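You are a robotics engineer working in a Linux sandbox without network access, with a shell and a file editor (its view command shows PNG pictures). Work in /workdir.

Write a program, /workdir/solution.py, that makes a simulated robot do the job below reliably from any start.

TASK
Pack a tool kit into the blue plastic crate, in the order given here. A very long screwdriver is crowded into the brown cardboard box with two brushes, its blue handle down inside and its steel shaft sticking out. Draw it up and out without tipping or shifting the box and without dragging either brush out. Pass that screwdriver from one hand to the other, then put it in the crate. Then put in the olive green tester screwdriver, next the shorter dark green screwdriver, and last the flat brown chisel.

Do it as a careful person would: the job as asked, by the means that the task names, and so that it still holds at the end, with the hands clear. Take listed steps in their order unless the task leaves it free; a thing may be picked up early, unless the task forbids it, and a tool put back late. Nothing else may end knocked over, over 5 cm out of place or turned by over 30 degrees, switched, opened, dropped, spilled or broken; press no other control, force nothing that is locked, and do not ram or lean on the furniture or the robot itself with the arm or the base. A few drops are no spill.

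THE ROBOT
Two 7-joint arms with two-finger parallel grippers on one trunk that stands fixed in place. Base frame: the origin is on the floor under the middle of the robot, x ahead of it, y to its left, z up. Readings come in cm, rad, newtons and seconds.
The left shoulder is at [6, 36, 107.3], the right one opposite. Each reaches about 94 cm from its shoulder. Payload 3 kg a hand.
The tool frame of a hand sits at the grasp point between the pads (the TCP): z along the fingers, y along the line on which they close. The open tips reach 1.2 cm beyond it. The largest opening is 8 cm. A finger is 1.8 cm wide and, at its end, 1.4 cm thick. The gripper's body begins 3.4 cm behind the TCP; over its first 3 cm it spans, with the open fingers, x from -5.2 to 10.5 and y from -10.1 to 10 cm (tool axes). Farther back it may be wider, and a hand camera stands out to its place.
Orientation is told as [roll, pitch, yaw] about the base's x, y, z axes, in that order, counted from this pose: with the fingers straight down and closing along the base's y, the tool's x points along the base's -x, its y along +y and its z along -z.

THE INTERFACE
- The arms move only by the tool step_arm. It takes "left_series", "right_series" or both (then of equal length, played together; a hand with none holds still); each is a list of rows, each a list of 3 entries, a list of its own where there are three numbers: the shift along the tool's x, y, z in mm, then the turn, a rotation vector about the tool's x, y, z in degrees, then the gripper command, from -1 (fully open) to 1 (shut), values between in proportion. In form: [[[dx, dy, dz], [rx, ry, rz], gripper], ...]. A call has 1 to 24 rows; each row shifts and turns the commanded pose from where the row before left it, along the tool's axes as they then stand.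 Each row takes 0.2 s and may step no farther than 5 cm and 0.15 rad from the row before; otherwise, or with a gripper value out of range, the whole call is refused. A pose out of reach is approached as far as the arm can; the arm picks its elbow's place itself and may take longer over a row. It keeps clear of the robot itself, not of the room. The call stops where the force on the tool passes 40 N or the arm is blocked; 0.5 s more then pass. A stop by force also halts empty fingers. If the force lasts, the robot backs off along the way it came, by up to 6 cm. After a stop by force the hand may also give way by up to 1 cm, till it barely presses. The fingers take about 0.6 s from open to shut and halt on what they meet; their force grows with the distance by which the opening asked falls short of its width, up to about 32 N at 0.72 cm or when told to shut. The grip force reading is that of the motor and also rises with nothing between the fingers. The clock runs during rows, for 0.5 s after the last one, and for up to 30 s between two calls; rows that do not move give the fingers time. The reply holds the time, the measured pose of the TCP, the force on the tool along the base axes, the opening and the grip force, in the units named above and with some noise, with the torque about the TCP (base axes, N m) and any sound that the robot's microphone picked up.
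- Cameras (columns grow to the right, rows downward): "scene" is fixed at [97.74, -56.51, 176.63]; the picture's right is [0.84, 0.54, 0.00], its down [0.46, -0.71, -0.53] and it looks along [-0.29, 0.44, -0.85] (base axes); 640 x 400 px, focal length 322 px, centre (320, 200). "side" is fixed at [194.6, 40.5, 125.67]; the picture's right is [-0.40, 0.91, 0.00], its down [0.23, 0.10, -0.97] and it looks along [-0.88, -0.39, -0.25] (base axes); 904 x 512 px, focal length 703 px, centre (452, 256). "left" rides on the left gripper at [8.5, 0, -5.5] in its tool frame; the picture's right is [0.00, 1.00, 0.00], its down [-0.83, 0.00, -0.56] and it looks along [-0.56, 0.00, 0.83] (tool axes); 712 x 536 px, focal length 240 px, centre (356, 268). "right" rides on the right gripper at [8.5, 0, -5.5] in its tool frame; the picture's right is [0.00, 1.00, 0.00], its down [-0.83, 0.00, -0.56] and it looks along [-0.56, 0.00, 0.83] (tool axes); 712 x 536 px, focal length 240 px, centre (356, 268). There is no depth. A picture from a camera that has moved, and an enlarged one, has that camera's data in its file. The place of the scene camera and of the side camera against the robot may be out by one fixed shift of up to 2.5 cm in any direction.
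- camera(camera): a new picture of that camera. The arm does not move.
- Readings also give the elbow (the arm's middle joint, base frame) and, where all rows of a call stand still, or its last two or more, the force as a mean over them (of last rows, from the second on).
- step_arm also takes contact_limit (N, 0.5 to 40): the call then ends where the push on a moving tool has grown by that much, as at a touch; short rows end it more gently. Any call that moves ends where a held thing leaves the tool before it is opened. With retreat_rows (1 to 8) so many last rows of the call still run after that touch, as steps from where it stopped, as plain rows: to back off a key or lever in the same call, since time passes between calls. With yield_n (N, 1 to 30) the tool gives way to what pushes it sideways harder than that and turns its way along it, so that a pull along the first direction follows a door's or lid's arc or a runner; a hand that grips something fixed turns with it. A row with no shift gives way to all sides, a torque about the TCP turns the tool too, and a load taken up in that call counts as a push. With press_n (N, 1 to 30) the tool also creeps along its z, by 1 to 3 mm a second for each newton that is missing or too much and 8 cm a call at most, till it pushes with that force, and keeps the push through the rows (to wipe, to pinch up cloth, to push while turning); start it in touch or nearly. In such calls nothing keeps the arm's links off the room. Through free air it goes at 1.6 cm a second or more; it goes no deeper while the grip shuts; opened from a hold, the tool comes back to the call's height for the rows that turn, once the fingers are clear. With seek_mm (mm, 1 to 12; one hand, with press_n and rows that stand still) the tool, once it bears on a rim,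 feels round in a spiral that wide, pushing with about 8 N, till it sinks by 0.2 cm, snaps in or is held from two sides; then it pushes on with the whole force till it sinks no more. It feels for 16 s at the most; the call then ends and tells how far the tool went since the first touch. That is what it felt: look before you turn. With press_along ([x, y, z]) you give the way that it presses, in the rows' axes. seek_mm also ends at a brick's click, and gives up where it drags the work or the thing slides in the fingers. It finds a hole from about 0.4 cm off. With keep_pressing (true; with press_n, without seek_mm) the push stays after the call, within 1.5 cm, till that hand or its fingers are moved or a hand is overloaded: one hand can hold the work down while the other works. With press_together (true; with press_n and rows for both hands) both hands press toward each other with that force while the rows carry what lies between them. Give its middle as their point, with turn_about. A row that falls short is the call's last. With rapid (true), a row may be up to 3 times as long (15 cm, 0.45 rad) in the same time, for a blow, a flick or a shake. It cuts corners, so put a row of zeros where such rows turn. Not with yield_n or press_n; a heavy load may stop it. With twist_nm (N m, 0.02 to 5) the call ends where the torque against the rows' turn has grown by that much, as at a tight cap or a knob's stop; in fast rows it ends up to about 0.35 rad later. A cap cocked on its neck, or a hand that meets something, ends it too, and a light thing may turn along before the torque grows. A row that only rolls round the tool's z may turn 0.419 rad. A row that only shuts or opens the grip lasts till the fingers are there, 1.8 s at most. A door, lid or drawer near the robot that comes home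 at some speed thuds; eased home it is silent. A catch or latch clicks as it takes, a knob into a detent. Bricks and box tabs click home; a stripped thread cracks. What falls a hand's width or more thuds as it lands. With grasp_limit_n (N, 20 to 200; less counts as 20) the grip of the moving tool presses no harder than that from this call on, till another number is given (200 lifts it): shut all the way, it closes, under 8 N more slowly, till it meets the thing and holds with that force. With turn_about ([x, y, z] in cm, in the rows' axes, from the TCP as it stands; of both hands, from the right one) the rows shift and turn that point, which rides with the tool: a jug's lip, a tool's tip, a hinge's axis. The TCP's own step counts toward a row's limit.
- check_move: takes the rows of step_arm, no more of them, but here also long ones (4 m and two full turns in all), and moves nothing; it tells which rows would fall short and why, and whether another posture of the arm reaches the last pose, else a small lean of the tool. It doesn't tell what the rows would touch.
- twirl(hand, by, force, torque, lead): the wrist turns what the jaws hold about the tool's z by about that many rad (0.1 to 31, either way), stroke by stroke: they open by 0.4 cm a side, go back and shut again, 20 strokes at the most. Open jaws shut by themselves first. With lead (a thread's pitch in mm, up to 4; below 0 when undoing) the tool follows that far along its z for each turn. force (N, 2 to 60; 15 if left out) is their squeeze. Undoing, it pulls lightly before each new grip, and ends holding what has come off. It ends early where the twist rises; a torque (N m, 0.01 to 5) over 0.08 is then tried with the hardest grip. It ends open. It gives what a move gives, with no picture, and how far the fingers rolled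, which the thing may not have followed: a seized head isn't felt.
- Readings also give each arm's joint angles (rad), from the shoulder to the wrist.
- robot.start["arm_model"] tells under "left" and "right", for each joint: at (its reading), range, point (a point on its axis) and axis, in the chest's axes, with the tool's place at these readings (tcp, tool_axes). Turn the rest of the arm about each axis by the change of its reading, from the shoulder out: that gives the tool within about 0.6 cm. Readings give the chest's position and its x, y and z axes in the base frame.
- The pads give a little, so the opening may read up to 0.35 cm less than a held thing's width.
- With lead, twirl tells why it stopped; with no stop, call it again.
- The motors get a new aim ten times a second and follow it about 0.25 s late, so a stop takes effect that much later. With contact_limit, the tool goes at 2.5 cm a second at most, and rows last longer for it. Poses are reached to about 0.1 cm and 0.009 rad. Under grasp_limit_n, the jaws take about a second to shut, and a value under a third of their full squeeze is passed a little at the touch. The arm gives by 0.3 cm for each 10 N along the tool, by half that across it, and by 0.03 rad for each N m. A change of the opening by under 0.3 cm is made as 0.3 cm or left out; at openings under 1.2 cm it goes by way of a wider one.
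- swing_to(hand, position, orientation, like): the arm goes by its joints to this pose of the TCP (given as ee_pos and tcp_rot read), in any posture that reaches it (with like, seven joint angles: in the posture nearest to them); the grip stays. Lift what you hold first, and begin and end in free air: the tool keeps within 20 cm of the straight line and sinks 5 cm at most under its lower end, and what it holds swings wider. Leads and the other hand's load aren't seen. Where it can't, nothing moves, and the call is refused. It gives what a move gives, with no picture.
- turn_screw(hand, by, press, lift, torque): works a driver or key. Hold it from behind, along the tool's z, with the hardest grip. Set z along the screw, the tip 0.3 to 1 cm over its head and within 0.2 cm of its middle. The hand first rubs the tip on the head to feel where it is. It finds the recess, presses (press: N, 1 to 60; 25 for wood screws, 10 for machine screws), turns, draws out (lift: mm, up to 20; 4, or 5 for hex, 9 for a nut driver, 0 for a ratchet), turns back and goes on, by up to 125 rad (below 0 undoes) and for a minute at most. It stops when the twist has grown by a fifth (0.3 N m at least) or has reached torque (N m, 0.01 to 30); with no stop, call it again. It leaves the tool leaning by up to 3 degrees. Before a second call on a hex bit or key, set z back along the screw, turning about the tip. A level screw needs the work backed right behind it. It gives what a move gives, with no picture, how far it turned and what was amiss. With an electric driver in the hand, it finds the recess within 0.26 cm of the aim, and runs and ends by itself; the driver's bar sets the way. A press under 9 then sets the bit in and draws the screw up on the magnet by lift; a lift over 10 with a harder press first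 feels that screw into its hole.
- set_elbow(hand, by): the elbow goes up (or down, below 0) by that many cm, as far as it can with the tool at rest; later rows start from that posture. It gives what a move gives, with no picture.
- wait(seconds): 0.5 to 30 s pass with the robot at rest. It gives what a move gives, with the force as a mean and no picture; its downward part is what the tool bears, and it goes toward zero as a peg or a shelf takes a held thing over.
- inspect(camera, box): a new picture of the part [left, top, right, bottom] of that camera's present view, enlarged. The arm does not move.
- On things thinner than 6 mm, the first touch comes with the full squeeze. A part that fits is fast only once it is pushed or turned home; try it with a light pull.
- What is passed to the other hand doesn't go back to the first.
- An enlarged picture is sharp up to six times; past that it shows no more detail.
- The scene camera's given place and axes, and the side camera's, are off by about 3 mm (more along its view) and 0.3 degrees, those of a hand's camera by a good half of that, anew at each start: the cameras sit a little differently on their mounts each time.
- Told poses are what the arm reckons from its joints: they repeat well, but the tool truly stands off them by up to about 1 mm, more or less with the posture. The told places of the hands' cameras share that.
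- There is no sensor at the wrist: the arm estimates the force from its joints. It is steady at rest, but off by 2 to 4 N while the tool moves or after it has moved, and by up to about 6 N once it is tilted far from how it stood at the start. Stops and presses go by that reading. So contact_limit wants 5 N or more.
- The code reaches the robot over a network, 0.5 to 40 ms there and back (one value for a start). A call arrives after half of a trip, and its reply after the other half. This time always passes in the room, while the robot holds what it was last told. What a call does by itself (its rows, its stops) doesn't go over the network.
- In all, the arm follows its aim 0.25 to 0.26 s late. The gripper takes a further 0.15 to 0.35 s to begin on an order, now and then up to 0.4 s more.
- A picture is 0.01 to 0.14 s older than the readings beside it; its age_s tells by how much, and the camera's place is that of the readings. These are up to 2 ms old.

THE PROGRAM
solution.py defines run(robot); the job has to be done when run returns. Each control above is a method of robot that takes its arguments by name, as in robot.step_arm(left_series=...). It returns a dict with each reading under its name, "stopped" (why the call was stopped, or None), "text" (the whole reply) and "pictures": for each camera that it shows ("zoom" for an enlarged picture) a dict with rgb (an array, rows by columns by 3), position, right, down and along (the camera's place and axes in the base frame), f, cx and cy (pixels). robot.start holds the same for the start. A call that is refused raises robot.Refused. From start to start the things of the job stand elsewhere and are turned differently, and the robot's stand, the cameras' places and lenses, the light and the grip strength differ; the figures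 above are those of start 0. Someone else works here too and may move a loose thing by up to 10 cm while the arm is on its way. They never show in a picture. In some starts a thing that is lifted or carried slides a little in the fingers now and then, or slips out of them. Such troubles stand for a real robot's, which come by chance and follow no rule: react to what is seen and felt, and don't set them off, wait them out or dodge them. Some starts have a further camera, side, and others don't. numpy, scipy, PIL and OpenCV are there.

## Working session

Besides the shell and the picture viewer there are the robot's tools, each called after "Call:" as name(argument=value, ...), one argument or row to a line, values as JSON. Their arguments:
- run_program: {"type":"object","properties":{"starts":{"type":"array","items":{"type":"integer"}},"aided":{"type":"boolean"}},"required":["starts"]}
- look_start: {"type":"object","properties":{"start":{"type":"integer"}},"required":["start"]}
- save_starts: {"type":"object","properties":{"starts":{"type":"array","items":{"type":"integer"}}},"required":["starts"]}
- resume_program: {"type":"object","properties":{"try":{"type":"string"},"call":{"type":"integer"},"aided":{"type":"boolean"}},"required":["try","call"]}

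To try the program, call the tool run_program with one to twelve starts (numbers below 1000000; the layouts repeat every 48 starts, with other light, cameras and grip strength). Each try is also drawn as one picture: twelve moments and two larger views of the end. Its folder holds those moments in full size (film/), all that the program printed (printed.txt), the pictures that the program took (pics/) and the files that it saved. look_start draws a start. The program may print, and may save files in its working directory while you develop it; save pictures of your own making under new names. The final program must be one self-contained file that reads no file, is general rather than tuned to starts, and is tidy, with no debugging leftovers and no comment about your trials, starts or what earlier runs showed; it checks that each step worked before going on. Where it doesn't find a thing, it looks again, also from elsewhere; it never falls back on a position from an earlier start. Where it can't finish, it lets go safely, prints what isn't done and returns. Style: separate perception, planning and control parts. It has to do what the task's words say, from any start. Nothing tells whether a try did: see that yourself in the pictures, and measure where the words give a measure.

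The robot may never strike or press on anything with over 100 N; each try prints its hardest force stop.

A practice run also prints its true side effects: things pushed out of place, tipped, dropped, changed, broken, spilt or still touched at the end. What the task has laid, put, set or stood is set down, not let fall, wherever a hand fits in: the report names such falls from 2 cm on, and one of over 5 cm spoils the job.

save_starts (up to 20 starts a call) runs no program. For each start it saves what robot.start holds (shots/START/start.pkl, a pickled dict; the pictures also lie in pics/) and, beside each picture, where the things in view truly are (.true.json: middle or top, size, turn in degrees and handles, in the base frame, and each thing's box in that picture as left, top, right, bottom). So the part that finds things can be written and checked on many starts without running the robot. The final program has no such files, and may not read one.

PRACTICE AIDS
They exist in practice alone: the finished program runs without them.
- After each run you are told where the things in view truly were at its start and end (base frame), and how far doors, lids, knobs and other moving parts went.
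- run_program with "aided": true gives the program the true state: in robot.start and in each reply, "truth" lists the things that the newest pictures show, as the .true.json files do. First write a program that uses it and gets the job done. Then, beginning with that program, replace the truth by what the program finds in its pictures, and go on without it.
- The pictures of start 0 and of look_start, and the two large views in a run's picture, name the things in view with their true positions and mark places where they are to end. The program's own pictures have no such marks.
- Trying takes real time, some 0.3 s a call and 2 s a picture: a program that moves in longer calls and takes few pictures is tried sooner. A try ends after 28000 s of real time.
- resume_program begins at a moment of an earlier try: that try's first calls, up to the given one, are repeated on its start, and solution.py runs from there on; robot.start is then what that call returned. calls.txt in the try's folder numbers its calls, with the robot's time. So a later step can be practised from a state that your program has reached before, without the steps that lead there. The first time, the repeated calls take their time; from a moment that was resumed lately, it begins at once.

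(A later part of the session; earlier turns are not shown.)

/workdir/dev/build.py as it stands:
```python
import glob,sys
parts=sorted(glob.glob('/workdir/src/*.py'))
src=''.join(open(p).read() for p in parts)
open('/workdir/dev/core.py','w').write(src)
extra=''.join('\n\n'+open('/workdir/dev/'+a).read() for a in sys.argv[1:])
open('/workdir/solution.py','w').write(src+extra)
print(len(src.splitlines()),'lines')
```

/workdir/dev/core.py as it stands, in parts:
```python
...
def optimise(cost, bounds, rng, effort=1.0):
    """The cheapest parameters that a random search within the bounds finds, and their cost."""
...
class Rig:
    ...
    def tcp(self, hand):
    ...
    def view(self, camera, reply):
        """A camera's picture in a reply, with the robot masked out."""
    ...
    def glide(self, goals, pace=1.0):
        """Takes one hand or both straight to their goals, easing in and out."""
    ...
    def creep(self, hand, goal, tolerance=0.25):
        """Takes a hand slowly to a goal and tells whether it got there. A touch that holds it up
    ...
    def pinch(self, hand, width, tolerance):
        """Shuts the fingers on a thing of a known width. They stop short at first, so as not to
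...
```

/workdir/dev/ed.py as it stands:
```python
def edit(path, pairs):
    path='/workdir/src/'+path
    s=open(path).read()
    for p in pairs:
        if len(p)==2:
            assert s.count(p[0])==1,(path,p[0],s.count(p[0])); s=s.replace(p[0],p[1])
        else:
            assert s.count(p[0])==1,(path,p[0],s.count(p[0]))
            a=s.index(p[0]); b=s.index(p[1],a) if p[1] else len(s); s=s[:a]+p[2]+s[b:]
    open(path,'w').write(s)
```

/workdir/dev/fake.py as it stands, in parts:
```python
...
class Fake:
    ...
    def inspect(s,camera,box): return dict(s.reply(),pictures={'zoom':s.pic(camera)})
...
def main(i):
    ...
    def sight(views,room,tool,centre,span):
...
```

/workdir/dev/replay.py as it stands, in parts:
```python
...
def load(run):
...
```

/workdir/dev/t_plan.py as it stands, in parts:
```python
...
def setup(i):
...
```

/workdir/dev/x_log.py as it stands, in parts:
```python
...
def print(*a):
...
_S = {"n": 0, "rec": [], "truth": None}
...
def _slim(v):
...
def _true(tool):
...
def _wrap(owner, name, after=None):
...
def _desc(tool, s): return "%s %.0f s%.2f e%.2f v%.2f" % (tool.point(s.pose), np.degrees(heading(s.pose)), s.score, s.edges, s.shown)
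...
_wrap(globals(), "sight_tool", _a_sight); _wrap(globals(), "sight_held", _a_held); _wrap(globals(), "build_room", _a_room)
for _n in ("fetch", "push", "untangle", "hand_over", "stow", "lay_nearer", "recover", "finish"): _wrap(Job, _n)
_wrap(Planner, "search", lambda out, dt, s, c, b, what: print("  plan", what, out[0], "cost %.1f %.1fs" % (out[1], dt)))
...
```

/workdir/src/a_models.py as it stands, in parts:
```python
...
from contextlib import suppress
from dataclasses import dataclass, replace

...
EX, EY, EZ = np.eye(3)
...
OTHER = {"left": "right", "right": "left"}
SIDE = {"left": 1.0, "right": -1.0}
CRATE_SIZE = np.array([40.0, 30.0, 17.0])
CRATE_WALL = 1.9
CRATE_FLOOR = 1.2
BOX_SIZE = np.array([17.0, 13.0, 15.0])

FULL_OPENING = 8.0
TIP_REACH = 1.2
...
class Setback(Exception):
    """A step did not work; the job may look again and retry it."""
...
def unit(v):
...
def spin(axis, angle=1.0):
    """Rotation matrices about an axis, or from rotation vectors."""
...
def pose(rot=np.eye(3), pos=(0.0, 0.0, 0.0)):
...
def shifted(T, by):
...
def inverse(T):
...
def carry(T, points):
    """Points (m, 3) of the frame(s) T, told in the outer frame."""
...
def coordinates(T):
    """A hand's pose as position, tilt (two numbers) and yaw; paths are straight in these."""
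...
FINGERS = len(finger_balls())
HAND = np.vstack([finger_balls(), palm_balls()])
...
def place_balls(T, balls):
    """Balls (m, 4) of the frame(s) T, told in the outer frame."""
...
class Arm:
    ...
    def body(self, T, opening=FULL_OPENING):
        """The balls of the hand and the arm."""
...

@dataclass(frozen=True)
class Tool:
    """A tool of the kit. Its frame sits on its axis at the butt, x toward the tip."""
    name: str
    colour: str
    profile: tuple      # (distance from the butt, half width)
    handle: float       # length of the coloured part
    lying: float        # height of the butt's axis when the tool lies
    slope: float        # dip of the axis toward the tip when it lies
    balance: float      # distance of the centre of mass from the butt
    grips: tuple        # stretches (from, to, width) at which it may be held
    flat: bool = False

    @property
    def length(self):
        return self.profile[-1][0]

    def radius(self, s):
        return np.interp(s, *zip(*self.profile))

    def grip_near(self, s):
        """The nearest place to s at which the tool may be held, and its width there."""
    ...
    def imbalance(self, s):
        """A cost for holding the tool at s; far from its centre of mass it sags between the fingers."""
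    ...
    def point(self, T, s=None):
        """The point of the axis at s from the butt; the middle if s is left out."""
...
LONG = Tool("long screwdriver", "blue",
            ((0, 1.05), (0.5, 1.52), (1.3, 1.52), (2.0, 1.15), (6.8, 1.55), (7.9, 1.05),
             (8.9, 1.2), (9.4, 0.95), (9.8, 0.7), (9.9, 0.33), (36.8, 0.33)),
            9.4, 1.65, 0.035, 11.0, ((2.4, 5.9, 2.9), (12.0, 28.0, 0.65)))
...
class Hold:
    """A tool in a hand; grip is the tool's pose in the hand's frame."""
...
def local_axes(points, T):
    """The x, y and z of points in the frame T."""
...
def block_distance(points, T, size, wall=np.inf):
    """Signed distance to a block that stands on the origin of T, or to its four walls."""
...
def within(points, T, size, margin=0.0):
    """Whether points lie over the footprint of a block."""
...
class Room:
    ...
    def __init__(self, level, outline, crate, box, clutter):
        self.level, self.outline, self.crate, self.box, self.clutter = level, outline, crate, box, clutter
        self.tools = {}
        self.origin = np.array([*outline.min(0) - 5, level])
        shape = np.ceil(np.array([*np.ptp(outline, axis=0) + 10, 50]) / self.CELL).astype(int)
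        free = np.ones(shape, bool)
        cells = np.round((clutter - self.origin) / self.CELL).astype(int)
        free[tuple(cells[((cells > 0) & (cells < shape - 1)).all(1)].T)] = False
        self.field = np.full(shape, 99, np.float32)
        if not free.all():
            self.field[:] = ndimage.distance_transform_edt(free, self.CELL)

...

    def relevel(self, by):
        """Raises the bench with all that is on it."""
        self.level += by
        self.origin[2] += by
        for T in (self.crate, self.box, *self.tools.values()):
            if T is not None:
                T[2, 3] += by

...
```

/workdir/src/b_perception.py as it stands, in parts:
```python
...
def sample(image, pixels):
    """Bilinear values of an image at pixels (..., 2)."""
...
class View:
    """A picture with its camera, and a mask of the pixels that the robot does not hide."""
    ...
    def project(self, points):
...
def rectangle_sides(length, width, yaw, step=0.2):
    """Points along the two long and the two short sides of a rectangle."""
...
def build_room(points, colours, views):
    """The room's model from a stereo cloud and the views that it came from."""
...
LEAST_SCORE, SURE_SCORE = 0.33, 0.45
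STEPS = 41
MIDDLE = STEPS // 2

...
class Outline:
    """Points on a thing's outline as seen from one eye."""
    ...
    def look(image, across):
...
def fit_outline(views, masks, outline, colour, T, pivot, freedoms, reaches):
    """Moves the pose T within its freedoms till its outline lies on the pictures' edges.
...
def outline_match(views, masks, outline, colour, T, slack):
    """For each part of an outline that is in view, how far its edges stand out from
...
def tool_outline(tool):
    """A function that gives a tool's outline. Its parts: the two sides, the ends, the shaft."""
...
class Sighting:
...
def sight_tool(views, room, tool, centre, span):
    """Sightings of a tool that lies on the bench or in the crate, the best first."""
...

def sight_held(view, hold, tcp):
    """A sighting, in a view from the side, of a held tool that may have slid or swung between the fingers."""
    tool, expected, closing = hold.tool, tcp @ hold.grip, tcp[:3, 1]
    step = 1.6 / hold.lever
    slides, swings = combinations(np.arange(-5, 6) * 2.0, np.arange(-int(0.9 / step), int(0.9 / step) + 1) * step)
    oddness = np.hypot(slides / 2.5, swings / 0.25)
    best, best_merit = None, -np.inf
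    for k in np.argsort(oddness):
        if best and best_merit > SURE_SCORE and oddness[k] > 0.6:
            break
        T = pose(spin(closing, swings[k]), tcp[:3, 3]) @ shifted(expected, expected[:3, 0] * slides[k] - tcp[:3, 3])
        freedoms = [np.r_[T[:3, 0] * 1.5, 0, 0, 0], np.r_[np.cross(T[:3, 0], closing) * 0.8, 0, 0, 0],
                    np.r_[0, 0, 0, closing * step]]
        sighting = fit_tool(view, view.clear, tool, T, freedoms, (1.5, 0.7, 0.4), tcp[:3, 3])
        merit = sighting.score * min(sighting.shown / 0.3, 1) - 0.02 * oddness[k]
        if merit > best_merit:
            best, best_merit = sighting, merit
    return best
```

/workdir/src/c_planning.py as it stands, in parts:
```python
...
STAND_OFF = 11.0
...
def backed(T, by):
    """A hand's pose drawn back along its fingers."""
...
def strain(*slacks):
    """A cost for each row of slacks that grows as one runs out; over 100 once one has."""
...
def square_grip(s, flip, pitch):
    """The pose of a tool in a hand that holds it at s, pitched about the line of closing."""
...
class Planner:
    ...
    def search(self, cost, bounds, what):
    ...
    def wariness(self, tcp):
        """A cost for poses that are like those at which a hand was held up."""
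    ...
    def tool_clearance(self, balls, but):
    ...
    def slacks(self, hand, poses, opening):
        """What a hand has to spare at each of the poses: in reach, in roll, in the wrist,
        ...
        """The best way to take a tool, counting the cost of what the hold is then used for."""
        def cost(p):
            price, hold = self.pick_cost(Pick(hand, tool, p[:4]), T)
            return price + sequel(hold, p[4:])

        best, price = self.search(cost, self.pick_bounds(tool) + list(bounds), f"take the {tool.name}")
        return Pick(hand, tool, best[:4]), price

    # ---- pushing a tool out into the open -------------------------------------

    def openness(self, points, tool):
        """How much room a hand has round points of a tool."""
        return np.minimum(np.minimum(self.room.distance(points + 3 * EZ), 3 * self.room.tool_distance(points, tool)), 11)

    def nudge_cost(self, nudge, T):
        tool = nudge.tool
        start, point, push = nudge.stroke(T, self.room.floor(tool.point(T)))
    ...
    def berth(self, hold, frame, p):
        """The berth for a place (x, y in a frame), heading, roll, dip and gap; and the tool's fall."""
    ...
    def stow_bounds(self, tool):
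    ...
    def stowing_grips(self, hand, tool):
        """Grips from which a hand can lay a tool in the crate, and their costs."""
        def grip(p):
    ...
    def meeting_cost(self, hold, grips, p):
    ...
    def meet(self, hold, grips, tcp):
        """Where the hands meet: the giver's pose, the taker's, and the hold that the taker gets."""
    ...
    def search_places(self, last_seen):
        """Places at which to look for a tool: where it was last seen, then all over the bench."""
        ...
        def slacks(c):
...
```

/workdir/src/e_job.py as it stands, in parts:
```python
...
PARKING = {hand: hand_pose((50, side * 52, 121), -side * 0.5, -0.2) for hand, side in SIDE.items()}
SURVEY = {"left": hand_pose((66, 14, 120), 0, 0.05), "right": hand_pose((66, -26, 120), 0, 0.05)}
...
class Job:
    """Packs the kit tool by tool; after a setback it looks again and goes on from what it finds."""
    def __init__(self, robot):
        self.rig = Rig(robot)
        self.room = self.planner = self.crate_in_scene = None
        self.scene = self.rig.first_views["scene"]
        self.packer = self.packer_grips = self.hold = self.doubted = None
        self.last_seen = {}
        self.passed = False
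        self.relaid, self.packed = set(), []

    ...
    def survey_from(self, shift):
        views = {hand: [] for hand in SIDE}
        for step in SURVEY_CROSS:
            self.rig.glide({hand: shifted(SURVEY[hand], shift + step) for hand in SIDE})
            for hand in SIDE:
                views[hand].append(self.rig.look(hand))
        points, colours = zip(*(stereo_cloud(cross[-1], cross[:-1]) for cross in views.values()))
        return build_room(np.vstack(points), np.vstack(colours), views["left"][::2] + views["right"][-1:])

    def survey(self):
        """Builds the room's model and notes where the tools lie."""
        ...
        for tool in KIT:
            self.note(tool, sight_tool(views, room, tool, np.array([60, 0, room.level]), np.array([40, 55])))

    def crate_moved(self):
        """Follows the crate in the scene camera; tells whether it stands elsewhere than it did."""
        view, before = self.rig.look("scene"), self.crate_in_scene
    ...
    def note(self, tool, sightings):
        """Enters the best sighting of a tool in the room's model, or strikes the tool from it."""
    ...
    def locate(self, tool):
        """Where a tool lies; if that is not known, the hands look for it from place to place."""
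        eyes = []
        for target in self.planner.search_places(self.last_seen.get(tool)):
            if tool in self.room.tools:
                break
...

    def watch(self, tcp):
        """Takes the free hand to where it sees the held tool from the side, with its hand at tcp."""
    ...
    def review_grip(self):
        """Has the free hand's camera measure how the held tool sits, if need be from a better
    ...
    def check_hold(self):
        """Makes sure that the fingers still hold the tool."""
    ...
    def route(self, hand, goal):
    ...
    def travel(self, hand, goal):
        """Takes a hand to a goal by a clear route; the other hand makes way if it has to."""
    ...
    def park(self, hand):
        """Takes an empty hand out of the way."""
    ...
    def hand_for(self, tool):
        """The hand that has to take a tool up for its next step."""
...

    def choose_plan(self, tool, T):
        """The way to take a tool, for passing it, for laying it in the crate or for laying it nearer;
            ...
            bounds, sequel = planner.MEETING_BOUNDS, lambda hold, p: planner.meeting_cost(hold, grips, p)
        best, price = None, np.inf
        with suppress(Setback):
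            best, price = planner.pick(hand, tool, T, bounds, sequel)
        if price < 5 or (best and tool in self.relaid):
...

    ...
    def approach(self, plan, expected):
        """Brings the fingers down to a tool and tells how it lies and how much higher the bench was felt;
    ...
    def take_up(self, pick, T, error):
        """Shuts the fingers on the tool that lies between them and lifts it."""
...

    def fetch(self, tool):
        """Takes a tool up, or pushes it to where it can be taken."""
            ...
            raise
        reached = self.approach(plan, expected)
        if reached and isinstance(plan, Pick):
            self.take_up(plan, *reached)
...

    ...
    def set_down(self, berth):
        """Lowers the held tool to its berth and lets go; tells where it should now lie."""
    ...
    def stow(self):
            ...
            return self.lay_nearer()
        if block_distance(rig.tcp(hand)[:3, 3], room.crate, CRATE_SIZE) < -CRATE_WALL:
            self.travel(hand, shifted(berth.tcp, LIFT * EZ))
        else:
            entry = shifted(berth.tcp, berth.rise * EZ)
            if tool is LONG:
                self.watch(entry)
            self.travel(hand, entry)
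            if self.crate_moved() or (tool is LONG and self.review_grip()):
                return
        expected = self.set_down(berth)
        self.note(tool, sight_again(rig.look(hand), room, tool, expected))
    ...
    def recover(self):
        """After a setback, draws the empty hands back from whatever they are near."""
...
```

```bash
cd /workdir
dev/py - <<'EOF'
from ed import edit
edit('a_models.py',[
("        self.level, self.outline, self.crate, self.box, self.clutter = level","    def relevel(",'''        self.level, self.outline, self.crate, self.box = level, outline, crate, box
        self.tools = {}
        self.origin = np.array([*outline.min(0) - 5, level])
        self.set_clutter(clutter)

    def set_clutter(self, points):
        """Enters the points that fill all other things, and works out the distances to them."""
        shape = np.ceil(np.array([*np.ptp(self.outline, axis=0) + 10, 50]) / self.CELL).astype(int)
        free = np.ones(shape, bool)
        cells = np.round((points - self.origin) / self.CELL).astype(int)
        free[tuple(cells[((cells > 0) & (cells < shape - 1)).all(1)].T)] = False
        self.clutter, self.field = points, np.full(shape, 99, np.float32)
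        if not free.all():
            self.field[:] = ndimage.distance_transform_edt(free, self.CELL)

    def clutter_distance(self, points):
        cells = (local_axes(points, pose(pos=self.origin)) / self.CELL + 0.5).astype(int)
        return self.field.take(np.ravel_multi_index(cells, self.field.shape, mode="clip"))

    def distance(self, points):
        """Distance to the crate's walls, the box and the clutter."""
        out = np.minimum(self.clutter_distance(points), block_distance(points, self.crate, CRATE_SIZE, CRATE_WALL))
        if self.box is not None:
            out = np.minimum(out, block_distance(points, self.box, BOX_SIZE))
        return out

    def over_box(self, points, margin=0.0):
        return self.box is not None and within(points, self.box, BOX_SIZE, margin)

    def box_contents(self):
        """Points of the things that stick out of the box."""
        return self.clutter[self.over_box(self.clutter, 8) & (self.clutter[:, 2] > self.level + BOX_SIZE[2])]

'''),
("BOX_SIZE = np.array([17.0, 13.0, 15.0])\n","BOX_SIZE = np.array([17.0, 13.0, 15.0])\nBOX_WALL = 0.5\n"),
])
edit('b_perception.py',[
("def sight_held(",'''def fit_standing(views, room, tool, T):
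    """Fits a tool that stands on its butt in the box to the end of its shaft."""
    def outline(at, eye):
        line = tool_outline(tool)(at, eye)
        bare = local_axes(line.points, at)[0] > tool.length - BARE_SHAFT
        return Outline(*(column[bare] for column in astuple(line)))

    masks = [view.clear for view in views]
    freedoms = [np.kron(size, T[:3, axis]) for axis in (1, 2) for size in ((1.2, 0), (0, 0.1))]
    T = fit_outline(views, masks, outline, tool.colour, T, tool.point(T, tool.length - BARE_SHAFT / 2),
                    freedoms, (1.6, 0.8, 0.4))
    match, shown = outline_match(views, masks, outline, tool.colour, T, 0.2)
    score = sum(match.values())
    return Sighting(shifted(T, T[:3, 0] * (room.level + tool.radius(0) - T[2, 3]) / T[2, 0]), score, score, shown)


def sight_standing(views, room, tool):
    """Sightings of a tool that sticks out of the box, from the lines out of it that run through clutter."""
    if room.box is None:
        return []
    rng, half = np.random.default_rng(0), BOX_SIZE[:2] / 2 - BOX_WALL
    butts, rims = (carry(room.box, np.c_[rng.uniform(-half, half, (100000, 2)), np.full(100000, z)])
                   for z in (tool.radius(0), BOX_SIZE[2]))
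    axes = unit(rims - butts)
    shafts = butts + axes * np.linspace(tool.length - BARE_SHAFT, tool.length - 1, 9)[:, None, None]
    misses = np.minimum(room.clutter_distance(shafts), 2).mean(0)
    sightings = []
    for k in np.argsort(misses)[:8]:
        if misses[k] < 1.0:
            rot = spin(EZ, np.arctan2(axes[k, 1], axes[k, 0])) @ spin(EY, -np.arcsin(axes[k, 2]))
            sightings.append(fit_standing(views, room, tool, pose(rot, butts[k])))
    return sorted(sightings, key=lambda s: -s.score)


def unchanged(view, earlier, points):
    """Whether two views of a fixed camera show the same at those of the points that both have in sight."""
    pixels = view.project(points)
    pixels = pixels[sample(view.clear * earlier.clear, pixels) > 0.99]
    return len(pixels) < 50 or np.corrcoef([sample(v.log, pixels).ravel() for v in (view, earlier)])[0, 1] > 0.7


def sight_held('''),
("STEPS = 41\n","BARE_SHAFT = 11.0\nSTEPS = 41\n"),
])
edit('a_models.py',[("from dataclasses import dataclass, replace","from dataclasses import astuple, dataclass, replace")])
edit('c_planning.py',[
('''@dataclass
class Berth:''','''@dataclass
class Draw:
    """A way to draw a standing tool out of the box: the place along it, the hand's flip, pitch and roll
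    round it, and the two turns about its butt that free it from the rim."""
    hand: str
    tool: Tool
    way: np.ndarray
    opening = 4.5

    def stages(self, T, height):
        """The hand's poses with the tool as it stands at T, freed, and drawn up to a height; and the hold."""
        s, flip, pitch, roll, *turns = self.way
        hold = Hold(self.hand, self.tool, square_grip(s, flip, pitch))
        freed = T @ pose(spin(np.stack([0 * roll, *turns], -1)))
        drawn = shifted(freed, freed[..., :3, 0] * (height - T[2, 3]) / freed[..., 2, :1])
        in_tool = pose(spin(EX, roll)) @ inverse(hold.grip)
        return np.stack([stage @ in_tool for stage in (T, freed, drawn)]), hold


@dataclass
class Berth:'''),
("    # ---- pushing a tool out into the open ----","    def openness(",'''    # ---- drawing a tool out of the box --------------------------------------

    def drawing_height(self):
        """The height at which a tool's butt is clear of the box and of what sticks out of it."""
        return self.room.box_contents()[:, 2].max(initial=self.room.level + BOX_SIZE[2]) + 3

    def draw(self, hand, tool, T, bounds, sequel):
        """The best way to draw a tool out, with the widest passage for its handle between rim and brushes."""
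        def cost(p):
            poses, hold = Draw(hand, tool, p[:6]).stages(T, height)
            passage = tool.point(poses[1] @ hold.grip, np.arange(tool.handle, tool.length - 8)[:, None])
            free = np.minimum(room.clutter_distance(passage), block_distance(passage, room.box, BOX_SIZE, BOX_WALL))
            price = strain(self.slacks(hand, np.stack([backed(poses[0], STAND_OFF), *poses]), Draw.opening).min(0))
            price += 8 * np.exp(tool.radius(tool.handle / 2) - free.min(0)) + 20 * (p[4] ** 2 + p[5] ** 2)
            return price + 0.2 * tool.imbalance(p[0]) + self.wariness(poses[1]) + sequel(hold, p[6:])

        room, height = self.room, self.drawing_height()
        ways = [tool.grips[-1][:2], (-1, 1), (-0.75, 0.75), (-np.pi, np.pi), (-0.3, 0.3), (-0.3, 0.3)]
        return Draw(hand, tool, self.search(cost, ways + list(bounds), f"draw the {tool.name} out")[0][:6])

    # ---- pushing a tool out into the open -----------------------------------

'''),
])
edit('e_job.py',[
("        self.room = self.planner = self.crate_in_scene = None\n","        self.room = self.planner = self.crate_in_scene = self.overviews = None\n"),
("""        return build_room(np.vstack(points), np.vstack(colours), views["left"][::2] + views["right"][-1:])
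""","""        self.overviews = views["left"][::2] + views["right"][-1:]
        return build_room(np.vstack(points), np.vstack(colours), self.overviews)
"""),
("""            self.note(tool, sight_tool(views, room, tool, np.array([60, 0, room.level]), np.array([40, 55])))
""","""            self.note(tool, sight_tool(views, room, tool, np.array([60, 0, room.level]), np.array([40, 55])))
        if LONG not in room.tools and self.note(LONG, sight_standing(self.overviews, room, LONG)) is not None:
            room.set_clutter(room.clutter[LONG.distance(room.tools[LONG], room.clutter) > 2.5])
"""),
("""        eyes = []
        for target in self.planner.search_places(self.last_seen.get(tool)):
""","""        eyes, last_seen = [], self.last_seen.get(tool)
        if tool is LONG and tool not in self.room.tools and last_seen is not None and self.room.over_box(last_seen, 3):
            for hand in SIDE:
                self.travel(hand, SURVEY[hand])
            self.survey()
        for target in self.planner.search_places(last_seen):
"""),
("    def choose_plan(self, tool, T):","        best, price = None, np.inf",'''    def purpose(self, tool):
        """What a tool is taken up for: the bounds of that step's parameters, and its cost for a hold."""
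        planner = self.planner
        if self.hand_for(tool) == self.packer:
            return planner.stow_bounds(tool), planner.stow_cost
        self.packer_grips = grips = planner.stowing_grips(self.packer, tool)
        return planner.MEETING_BOUNDS, lambda hold, p: planner.meeting_cost(hold, grips, p)

    def choose_plan(self, tool, T):
        """The way to take a tool, for its next step or for laying it nearer;
        if there is none, the way to push it out into the open."""
        planner, hand = self.planner, self.hand_for(tool)
        if T[2, 0] > 0.5:
            return planner.draw(hand, tool, T, *self.purpose(tool))
'''),
("planner.pick(hand, tool, T, bounds, sequel)","planner.pick(hand, tool, T, *self.purpose(tool))"),
("    def fetch(self, tool):",'''    def draw_out(self, draw, expected):
        """Takes the tool that stands in the box by its shaft, frees it from the rim and draws it up
        along its length, bit by bit; if the box or a brush comes along, it lets the tool down again."""
        rig, room, hand, tool = self.rig, self.room, draw.hand, draw.tool
        height = self.planner.drawing_height()
        self.park(OTHER[hand])
        rig.asked[hand] = draw.opening
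        self.travel(hand, backed(draw.stages(expected, height)[0][0], STAND_OFF))
        T = self.note(tool, [fit_standing([rig.look(hand), *self.overviews], room, tool, expected)])
        if T is None:
            raise Setback(f"the {tool.name} is not where it was seen")
        (aim, freed, drawn), hold = draw.stages(T, height)
        rig.creep(hand, aim, 0.6)
        rig.pinch(hand, hold.width, 0.45)
        self.hold, before = hold, rig.look("scene")
        del room.tools[tool]
        rim = carry(room.box, np.vstack(rectangle_sides(*BOX_SIZE[:2], 0)) @ np.eye(2, 3) + BOX_SIZE * EZ)
        for place in np.linspace(freed, drawn, 4):
            if not rig.creep(hand, place, np.inf) or not unchanged(rig.look("scene"), before, np.vstack([rim, room.box_contents()])):
                rig.mishaps.append(freed)
                rig.creep(hand, freed, np.inf)
                rig.creep(hand, aim, np.inf)
                rig.grip(hand, draw.opening)
                self.hold = None
                rig.creep(hand, backed(rig.tcp(hand), STAND_OFF))
                raise Setback(f"the {tool.name} caught on the box or on a brush")

    def fetch(self, tool):'''),
("""        reached = self.approach(plan, expected)
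        if reached and""","""        if isinstance(plan, Draw):
            return self.draw_out(plan, expected)
        reached = self.approach(plan, expected)
        if reached and"""),
("        if block_distance(rig.tcp(hand)[:3, 3], room.crate, CRATE_SIZE) < -CRATE_WALL:","        expected = self.set_down(berth)","""        entry = shifted(berth.tcp, berth.rise * EZ)
        if tool is LONG:
            self.watch(entry)
        self.travel(hand, entry)
        if self.crate_moved() or (tool is LONG and self.review_grip()):
            return
"""),
])
open('/workdir/dev/x_inbox.py','w').write('''# dev only: the robot first stands the long screwdriver in the box, then does the job from there
def _insert(self):
    rig, room, P = self.rig, self.room, self.planner
    rng = np.random.default_rng(int(abs(room.box[0, 3]) * 10))
    T = room.tools[LONG]; height = P.drawing_height(); best = None
    def target(q):
        butt = carry(room.box, np.stack([q[0], q[1], 0 * q[0] + 1.6], -1)); rim = carry(room.box, np.stack([q[2], q[3], 0 * q[0] + 15], -1))
        a = unit(rim - butt); return pose(spin(EZ, np.arctan2(a[:, 1], a[:, 0])) @ spin(EY, -np.arcsin(a[:, 2])) @ spin(EX, q[4]), butt)
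    def sequel(hold, q):
        S = target(q); out = shifted(S, S[:, :3, 0] * (height - S[:, 2, 3:]) / S[:, 2, :1]); G = inverse(hold.grip)
        passage = LONG.point(S, np.arange(2, 30.0)[:, None])
        free = np.minimum(room.clutter_distance(passage), block_distance(passage, room.box, BOX_SIZE, BOX_WALL)).min(0)
        return strain(P.slacks("right", np.stack([backed(S @ G, 11), S @ G, out @ G]), 4.5).min(0), free - 2.0) + 30 * (np.arccos(S[:, 2, 0]) - 0.25) ** 2 - 0.9 * LONG.imbalance(hold.place)
    B = [(-6, 6), (-4, 4), (-6, 6), (-4, 4), (-np.pi, np.pi)]
    pick, _ = P.pick("right", LONG, T, B, sequel)
    while self.hold is None:
        try:
            r = self.approach(pick, self.locate(LONG))
            if r: self.take_up(pick, *r); self.travel("right", shifted(rig.tcp("right"), 3 * EZ)); rig.glide({"right": shifted(rig.tcp("right"), EZ)}, 0.06); self.check_hold()
            else: pick, _ = P.pick("right", LONG, self.locate(LONG), B, sequel)
        except Setback as e: print("dev", e); self.recover()
    q, _ = P.search(lambda q: sequel(self.hold, q), B, "dev")
    S = target(q[:, None])[0]; G = inverse(self.hold.grip)
    self.travel("right", shifted(S, S[:3, 0] * (height - S[2, 3]) / S[2, 0]) @ G)
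    self.review_grip(); G = inverse(self.hold.grip)
    self.travel("right", shifted(S, S[:3, 0] * (height - S[2, 3]) / S[2, 0]) @ G)
    rig.creep("right", shifted(S, -S[:3, 0] * 0.4) @ G, np.inf)
    rig.grip("right", 8); self.hold = None; room.tools.pop(LONG, None)
    rig.creep("right", backed(rig.tcp("right"), 11), np.inf)
    room.tools[LONG] = S
    for hand in SIDE: self.travel(hand, SURVEY[hand])
    print("dev: inserted at call", _S["n"])
    self.survey()
_pack = Job.pack
def _pack2(self, tool):
    if tool is LONG:
        _insert(self); _pack(self, tool)
Job.pack = _pack2
''')
p='/workdir/dev/x_log.py'; s=open(p).read()
s=s.replace('for _n in ("fetch",','''def _a_stand(out, dt, views, room, tool, T):
    print("  standing", _desc(tool, out), "axis", out.pose[:3, 0], "true", _true(tool), "%.1fs" % dt)
    if _S.get("stood") is not views[0]: _S["rec"].append(("standing", [_slim(v) for v in views], T, _true(tool)))
    _S["stood"] = views[0]
_wrap(globals(), "fit_standing", _a_stand)
def _a_same(out, dt, view, earlier, points):
    pixels = view.project(points); pixels = pixels[sample(view.clear * earlier.clear, pixels) > 0.99]
    print("  unchanged", out, len(pixels), len(pixels) > 5 and np.corrcoef([sample(v.log, pixels).ravel() for v in (view, earlier)])[0, 1])
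_wrap(globals(), "unchanged", _a_same)
for _n in ("fetch", "draw_out",''')
open(p,'w').write(s)
EOF
python3 dev/build.py x_log.py x_inbox.py; cat > /tmp/d.py <<'EOF'
from t_plan import *
for i in (4,10,29,24):
    P,room=setup(i); t0=time.time()
    b=carry(room.box,np.array([[1.,-3,1.05],[5,6,15]])); a=unit(b[1]-b[0]); T=pose(spin(EZ,np.arctan2(a[1],a[0]))@spin(EY,-np.arcsin(a[2])),b[0]); room.tools[LONG]=T
    grips=P.stowing_grips('left',LONG)
    try:
        d=P.draw('right',LONG,T,P.MEETING_BOUNDS,lambda h,p:P.meeting_cost(h,grips,p)); poses,hold=d.stages(T,P.drawing_height())
        print(i,d.way,P.drawing_height(),[coordinates(p) for p in poses],time.time()-t0)
        g,t,taken=P.meet(hold,grips,poses[2]); o=P.arms['left'].body(PARKING['left'])
        print(len(P.route('right',PARKING['right'],backed(poses[0],11),4.5,None,o)),len(P.route('right',poses[2],g,0.65,hold,o)))
    except Setback as e: print(i,e)
    c=LONG.point(T,np.arange(18,37,.3)); room.set_clutter(np.vstack([room.clutter,c]))
    s=pickle.load(open(f'/workdir/shots/{i}/start.pkl','rb')); vs=[View(s['pictures'][h]) for h in SIDE]; t0=time.time()
    ss=sight_standing(vs,room,LONG); print(len(ss),ss[0].score,LONG.point(ss[0].pose),LONG.point(T),time.time()-t0, unchanged(vs[0],vs[0],room.box_contents()))
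EOF
dev/py /tmp/d.py
```

```text
2265 lines
4 there is no clear way to draw the long screwdriver out
8 0.2353284 [92.56 -4.96 91.22] [92.98 -3.13 91.08] 0.25952911376953125 True
10 there is no clear way to draw the long screwdriver out
8 0.35375917 [94.04 -3.5  89.62] [95.03  0.92 91.08] 0.23602747917175293 True
29 there is no clear way to draw the long screwdriver out
8 0.43146932 [ 94.01 -31.31  90.88] [ 94.51 -29.3   91.08] 0.24196815490722656 True
24 [24.43 -0.57  0.75 -1.08 -0.13 -0.08] 100.0 [array([ 82.55, -12.26,  96.01,   0.68,  -0.22,   2.15]), array([ 85.57, -10.67,  97.61,   0.62,  -0.13,   2.06]), array([ 73.43,  -6.73, 121.56,   0.62,  -0.13,   2.06])] 4.264170408248901
1 3
8 0.42283177 [ 91.87 -14.52  89.62] [ 86.   -12.74  91.08] 0.24368619918823242 True
```

```bash
cd /workdir && cat > /tmp/d.py <<'EOF'
from t_plan import *
import core
for i in (4,10,29,16,20):
  for bb in ([[1.,-3,1.05],[5,6,15]],[[1.,3,1.05],[5,-6,15]],[[-1.,0,1.05],[8,0,15]]):
    P,room=setup(i); t0=time.time()
    b=carry(room.box,np.array(bb)); a=unit(b[1]-b[0]); T=pose(spin(EZ,np.arctan2(a[1],a[0]))@spin(EY,-np.arcsin(a[2])),b[0]); room.tools[LONG]=T
    def search(cost,bounds,what):
        best,price=optimise(cost,bounds,P.rng,3.); P.price=price; return best,price
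    P.search=search
    d=P.draw('right',LONG,T,[],lambda h,p:0); poses,hold=d.stages(T,P.drawing_height())
    print(i,a,d.way,'%.1f'%P.price,P.slacks('right',np.stack([backed(poses[0],11),*poses]),4.5).min(0))
EOF
dev/py /tmp/d.py
```

```text
4 [0.58 0.   0.82] [13.63  0.84  0.32  0.07 -0.26 -0.24] 193.2 [ 0.24  8.87 -3.49 -2.53  6.36 11.61]
4 [-0.39 -0.43  0.82] [21.03  0.57  0.75  0.95 -0.13  0.06] 3.4 [ 6.39 23.58  2.67  2.24 15.31 15.55]
4 [ 0.22 -0.5   0.84] [21.02  0.22  0.75  0.51 -0.15 -0.2 ] 4.7 [ 2.15 15.07  1.49  1.77 15.35 18.16]
10 [0.41 0.4  0.82] [13.25 -0.45  0.15 -0.09 -0.25  0.26] 237.5 [-4.    9.24 -4.1  -3.44  2.05  5.85]
10 [ 0.02 -0.58  0.82] [20.88  0.5   0.75  0.81 -0.18 -0.04] 3.6 [ 4.19 15.8   2.65  2.24 10.18 16.12]
10 [ 0.5  -0.2   0.84] [17.81  0.16  0.27  0.42 -0.16 -0.21] 194.6 [-4.02  8.51 -3.19 -0.19  3.1  13.82]
29 [ 0.33 -0.47  0.82] [20.07  0.19  0.53  0.4  -0.16 -0.15] 12.8 [ 0.36 11.51  0.3   0.76 10.99 17.18]
29 [-0.57  0.07  0.82] [20.8   0.71  0.71 -0.97 -0.13  0.06] 3.4 [ 4.28 11.64  3.48  2.   14.57 15.14]
29 [-0.28 -0.46  0.84] [21.74  0.53  0.63  0.52 -0.15 -0.21] 4.4 [ 6.07 24.59  4.38  2.36 15.71 18.2 ]
16 [-0.32 -0.48  0.82] [21.09  0.7   0.66  0.88 -0.13 -0.07] 3.3 [ 4.04 24.98  3.04  2.13 14.14 15.68]
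16 [-0.14  0.56  0.82] [19.53 -0.85  0.53 -0.57 -0.13  0.1 ] 6.3 [ 1.26 19.82  0.9   0.38 11.22 14.89]
16 [-0.53  0.09  0.84] [21.91 -0.66  0.72 -0.87 -0.15  0.22] 4.7 [ 3.6  10.82  3.61  2.05 16.72 16.73]
20 [-0.56  0.13  0.82] [21.04  0.87  0.73 -0.41 -0.13 -0.05] 3.5 [ 7.19 11.43  5.92  2.3  15.32 18.4 ]
20 [0.47 0.33 0.82] [19.62 -0.09  0.68 -0.05 -0.24  0.25] 23.1 [ 0.76 23.25  0.5   0.68 12.66 16.95]
20 [-0.1   0.53  0.84] [21.75 -0.83  0.74 -0.21 -0.15  0.21] 4.5 [ 6.59 15.31  3.01  2.36 16.31 19.33]
```

```bash
cd /workdir && dev/py - <<'EOF'
from ed import edit
edit('c_planning.py',[
("""            price = strain(self.slacks(hand, np.stack([backed(poses[0], STAND_OFF), *poses]), Draw.opening).min(0))
""","""            poses = np.stack([*poses, backed(poses[0], STAND_OFF / 2), backed(poses[0], STAND_OFF)])
            price = strain(self.slacks(hand, poses, Draw.opening).min(0),
                           self.tool_clearance(place_balls(poses[[0, 3]], HAND[FINGERS:]), None).min(0))
"""),])
EOF
python3 dev/build.py x_log.py x_inbox.py; dev/py /tmp/d.py | head -4; cat > /tmp/n3.py <<'EOF'
import sys
sys.argv=['x','-v']
import fake, core, time
from fake import *
core._S={'n':0}
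exec(open('/workdir/dev/x_inbox.py').read(),core.__dict__)
F_={}
oi=Fake.__init__
def init(s,*a): oi(s,*a); F_['F']=s
Fake.__init__=init
od=Fake.drop
def drop(s,h,why):
    hold=s.held[h]; T=s.T[h]@hold.grip
    if T[2,0]>0.5: s.held.pop(h); s.room.tools[LONG]=T; s.note('stood',T[:3,3],T[:3,0]); s.falls[LONG]=0
    else: od(s,h,why)
Fake.drop=drop
core.sight_standing=lambda v,room,tool:[Sighting(F_['F'].room.tools[tool].copy(),.6,.6,1)]
core.fit_standing=lambda v,room,tool,T:Sighting(F_['F'].room.tools[tool].copy(),.6,.6,1)
on=core.Job.note
def note(self,tool,ss):
    import inspect
    if ss and ss[0].pose[2,0]>0.5 and inspect.stack()[1].code_context[0].find('sight_tool')>=0: ss=[]
    return on(self,tool,ss)
core.Job.note=note
main(29)
EOF
timeout 300 dev/py -u /tmp/n3.py
```

```text
2267 lines
4 [0.58 0.   0.82] [12.95  0.15  0.29 -0.04 -0.25 -0.26] 194.3 [ 0.27 10.86 -3.14 -2.92  6.07 10.93]
4 [-0.39 -0.43  0.82] [21.88  0.63  0.21  1.09 -0.13  0.08] 4.2 [ 2.12 24.51  1.42  1.85  7.51 13.77]
4 [ 0.22 -0.5   0.84] [21.06 -0.42  0.66  0.47 -0.15 -0.19] 6.4 [ 2.32  1.17  1.38  1.77 14.46 17.19]
10 [0.41 0.4  0.82] [12.57 -0.57  0.22 -0.13 -0.26  0.23] 237.7 [-3.83  9.32 -3.88 -3.82  1.7   5.71]
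    grasp long screwdriver right 22.5
    stood [ 90.15 -24.15  76.21] [-0.21  0.13  0.97]
 29 FAIL falls 0.0 99.0 99.0 99.0 hand 3.2 arm 12.6 load -6.9 other 19.2 reach 3.6 shoves 0 grasps 1 t60 cpu3 
      CRASH Traceback (most recent call last):
  File "/workdir/dev/fake.py", line 123, in main
    try: core.run(F)
         ~~~~~~~~^^^
  File "/workdir/dev/core.py", line 2262, in run
    job.pack(tool)
    ~~~~~~~~^^^^^^
  File "<string>", line 37, in _pack2
  File "<string>", line 32, in _insert
  File "/workdir/dev/fake.py", line 121, in <lambda>
    out=[]; core.print=lambda *a:(out.append(' '.join(a)),V and print(*a))
                                             ~~~~~~~~^^^
TypeError: sequence item 1: expected str instance, int found
```

```bash
cd /workdir && sed -i "s/out.append(' '.join(a))/out.append(' '.join(map(str,a)))/" dev/fake.py && timeout 300 dev/py -u /tmp/n3.py
```

```text
    grasp long screwdriver right 22.5
    stood [ 90.15 -24.15  76.21] [-0.21  0.13  0.97]
dev: inserted at call 0
 29 FAIL falls 0.0 99.0 99.0 99.0 hand 3.2 arm 12.6 load -6.9 other 19.2 reach 3.6 shoves 0 grasps 1 t71 cpu7 
      dev: inserted at call 0 
      CRASH  "/workdir/dev/core.py", line 2222, in pack
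    self.advance(tool)
    ~~~~~~~~~~~~^^^^^^
  File "/workdir/dev/core.py", line 2209, in advance
    self.fetch(tool)
    ~~~~~~~~~~^^^^^^
  File "/workdir/dev/core.py", line 2093, in fetch
    return self.draw_out(plan, expected)
           ~~~~~~~~~~~~~^^^^^^^^^^^^^^^^
  File "/workdir/dev/core.py", line 2065, in draw_out
    T = self.note(tool, [fit_standing([rig.look(hand), *self.overviews], room, tool, expected)])
                                      ^^^^^^^^^^^^^^^^^^^^^^^^^^^^^^^^^
TypeError: Value after * must be an iterable, not NoneType
```

```bash
cd /workdir && dev/py - <<'EOF'
from ed import edit
edit('e_job.py',[("self.crate_in_scene = self.overviews = None\n","self.crate_in_scene = None\n"),
('        self.scene = self.rig.first_views["scene"]\n','        self.scene, self.overviews = self.rig.first_views["scene"], []\n')])
EOF
python3 dev/build.py x_log.py x_inbox.py; timeout 300 dev/py -u /tmp/n3.py
```

```text
2267 lines
    grasp long screwdriver right 22.5
    stood [ 90.15 -24.15  76.21] [-0.21  0.13  0.97]
dev: inserted at call 0
    grasp long screwdriver right 26.0
    grasp long screwdriver left 13.8
    release long screwdriver left fall 0.3 crate
The long screwdriver is in the crate.
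 29 FAIL falls 0.3 99.0 99.0 99.0 hand 2.8 arm 4.1 load -7.2 other 4.2 reach 3.6 shoves 0 grasps 3 t147 cpu11 
      dev: inserted at call 0
```

Call:
run_program(
  starts=[29,20,16,10],
  aided=true,
)

```text
start 29: the program ran to its end; ended at 279 s after 101 calls; force stops 0; side effects: none; picture: runs/033_start29/film.png
truly, at the start (base frame, cm): screwdriver middle [71.7, -25.6, 76.1], turned -90.0 degrees; resale crate top [77.1, 24.4, 76.2], turned -161.0 degrees; tester screwdriver middle [48.1, -3.3, 75.7], turned 173.0 degrees; screwdriver middle [57.6, -12.6, 75.8], turned -110.0 degrees; cold chisel middle [51.0, -35.0, 75.5], turned -98.0 degrees; box middle [91.5, -21.3, 82.5], turned -121.0 degrees; plastic crate middle [77.1, 24.4, 83.5], turned -161.0 degrees
truly, at the end (base frame, cm): screwdriver middle [77.9, 23.5, 77.2], turned -11.0 degrees; resale crate top [77.1, 24.4, 76.2], turned -161.0 degrees; tester screwdriver middle [48.1, -3.3, 75.7], turned 173.0 degrees; screwdriver middle [57.6, -12.6, 75.8], turned -110.0 degrees; cold chisel middle [51.0, -35.0, 75.5], turned -98.0 degrees; box middle [91.5, -21.3, 82.5], turned -121.0 degrees
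t127 dev: inserted at call 43
t270 The long screwdriver is in the crate.

start 20: the program ran to its end; ended at 285 s after 109 calls; force stops 0; side effects: none; picture: runs/033_start20/film.png
truly, at the start (base frame, cm): screwdriver middle [71.7, -30.6, 76.1], turned -90.0 degrees; resale crate top [70.0, 30.7, 76.2], turned -178.0 degrees; tester screwdriver middle [58.6, 0.6, 75.7], turned -142.0 degrees; screwdriver middle [50.2, -15.9, 75.8], turned 136.0 degrees; cold chisel middle [47.3, -37.9, 75.5], turned -77.0 degrees; box middle [83.7, -26.5, 82.5], turned 101.0 degrees; hand brush middle [84.9, -32.5, 89.4], turned 101.0 degrees; plastic crate middle [70.0, 30.7, 83.5], turned -178.0 degrees; wire brush middle [80.3, -32.1, 86.1], turned 99.0 degrees
truly, at the end (base frame, cm): screwdriver middle [71.0, 31.6, 77.2], turned 36.0 degrees; resale crate top [70.0, 30.7, 76.2], turned -178.0 degrees; tester screwdriver middle [58.6, 0.6, 75.7], turned -142.0 degrees; screwdriver middle [50.2, -15.9, 75.8], turned 136.0 degrees; cold chisel middle [47.3, -37.9, 75.5], turned -77.0 degrees; box middle [83.7, -26.6, 82.5], turned 101.0 degrees
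t129 dev: inserted at call 47
t276 The long screwdriver is in the crate.

start 16: the program ran to its end; ended at 290 s after 112 calls; force stops 0; side effects: none; picture: runs/033_start16/film.png
truly, at the start (base frame, cm): screwdriver middle [76.7, -25.6, 76.1], turned -90.0 degrees; resale crate top [74.6, 29.6, 76.2], turned 172.0 degrees; tester screwdriver middle [59.1, 1.9, 75.7], turned 173.0 degrees; screwdriver middle [59.3, -10.3, 75.8], turned -167.0 degrees; cold chisel middle [54.8, -28.3, 75.5], turned 120.0 degrees; box middle [89.1, -1.8, 82.5], turned 170.0 degrees; plastic crate middle [74.6, 29.6, 83.5], turned 172.0 degrees
truly, at the end (base frame, cm): screwdriver middle [74.8, 30.5, 77.2], turned 21.0 degrees; resale crate top [74.6, 29.6, 76.2], turned 172.0 degrees; tester screwdriver middle [59.1, 1.9, 75.7], turned 173.0 degrees; screwdriver middle [59.3, -10.3, 75.8], turned -167.0 degrees; cold chisel middle [54.8, -28.3, 75.5], turned 120.0 degrees; box middle [89.1, -1.8, 82.5], turned 170.0 degrees
t134 dev: inserted at call 48
t281 The long screwdriver is in the crate.

start 10: the program ran to its end; ended at 294 s after 109 calls; force stops 0; side effects: none; picture: runs/033_start10/film.png
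truly, at the start (base frame, cm): screwdriver middle [76.7, -25.6, 76.1], turned -90.0 degrees; resale crate top [77.0, 23.0, 76.2], turned 0.0 degrees; tester screwdriver middle [50.6, 6.0, 75.7], turned -81.0 degrees; screwdriver middle [50.9, -11.8, 75.8], turned -62.0 degrees; cold chisel middle [61.5, -4.2, 75.5], turned -123.0 degrees; box middle [87.6, -3.3, 82.5], turned -22.0 degrees
truly, at the end (base frame, cm): screwdriver middle [77.3, 21.9, 77.2], turned -32.0 degrees; resale crate top [77.0, 23.0, 76.2], turned 0.0 degrees; tester screwdriver middle [50.6, 6.0, 75.7], turned -81.0 degrees; screwdriver middle [50.9, -11.8, 75.8], turned -62.0 degrees; cold chisel middle [61.5, -4.2, 75.5], turned -123.0 degrees; box middle [87.6, -3.3, 82.5], turned -22.0 degrees
t120 dev: inserted at call 44
t286 The long screwdriver is in the crate.
```

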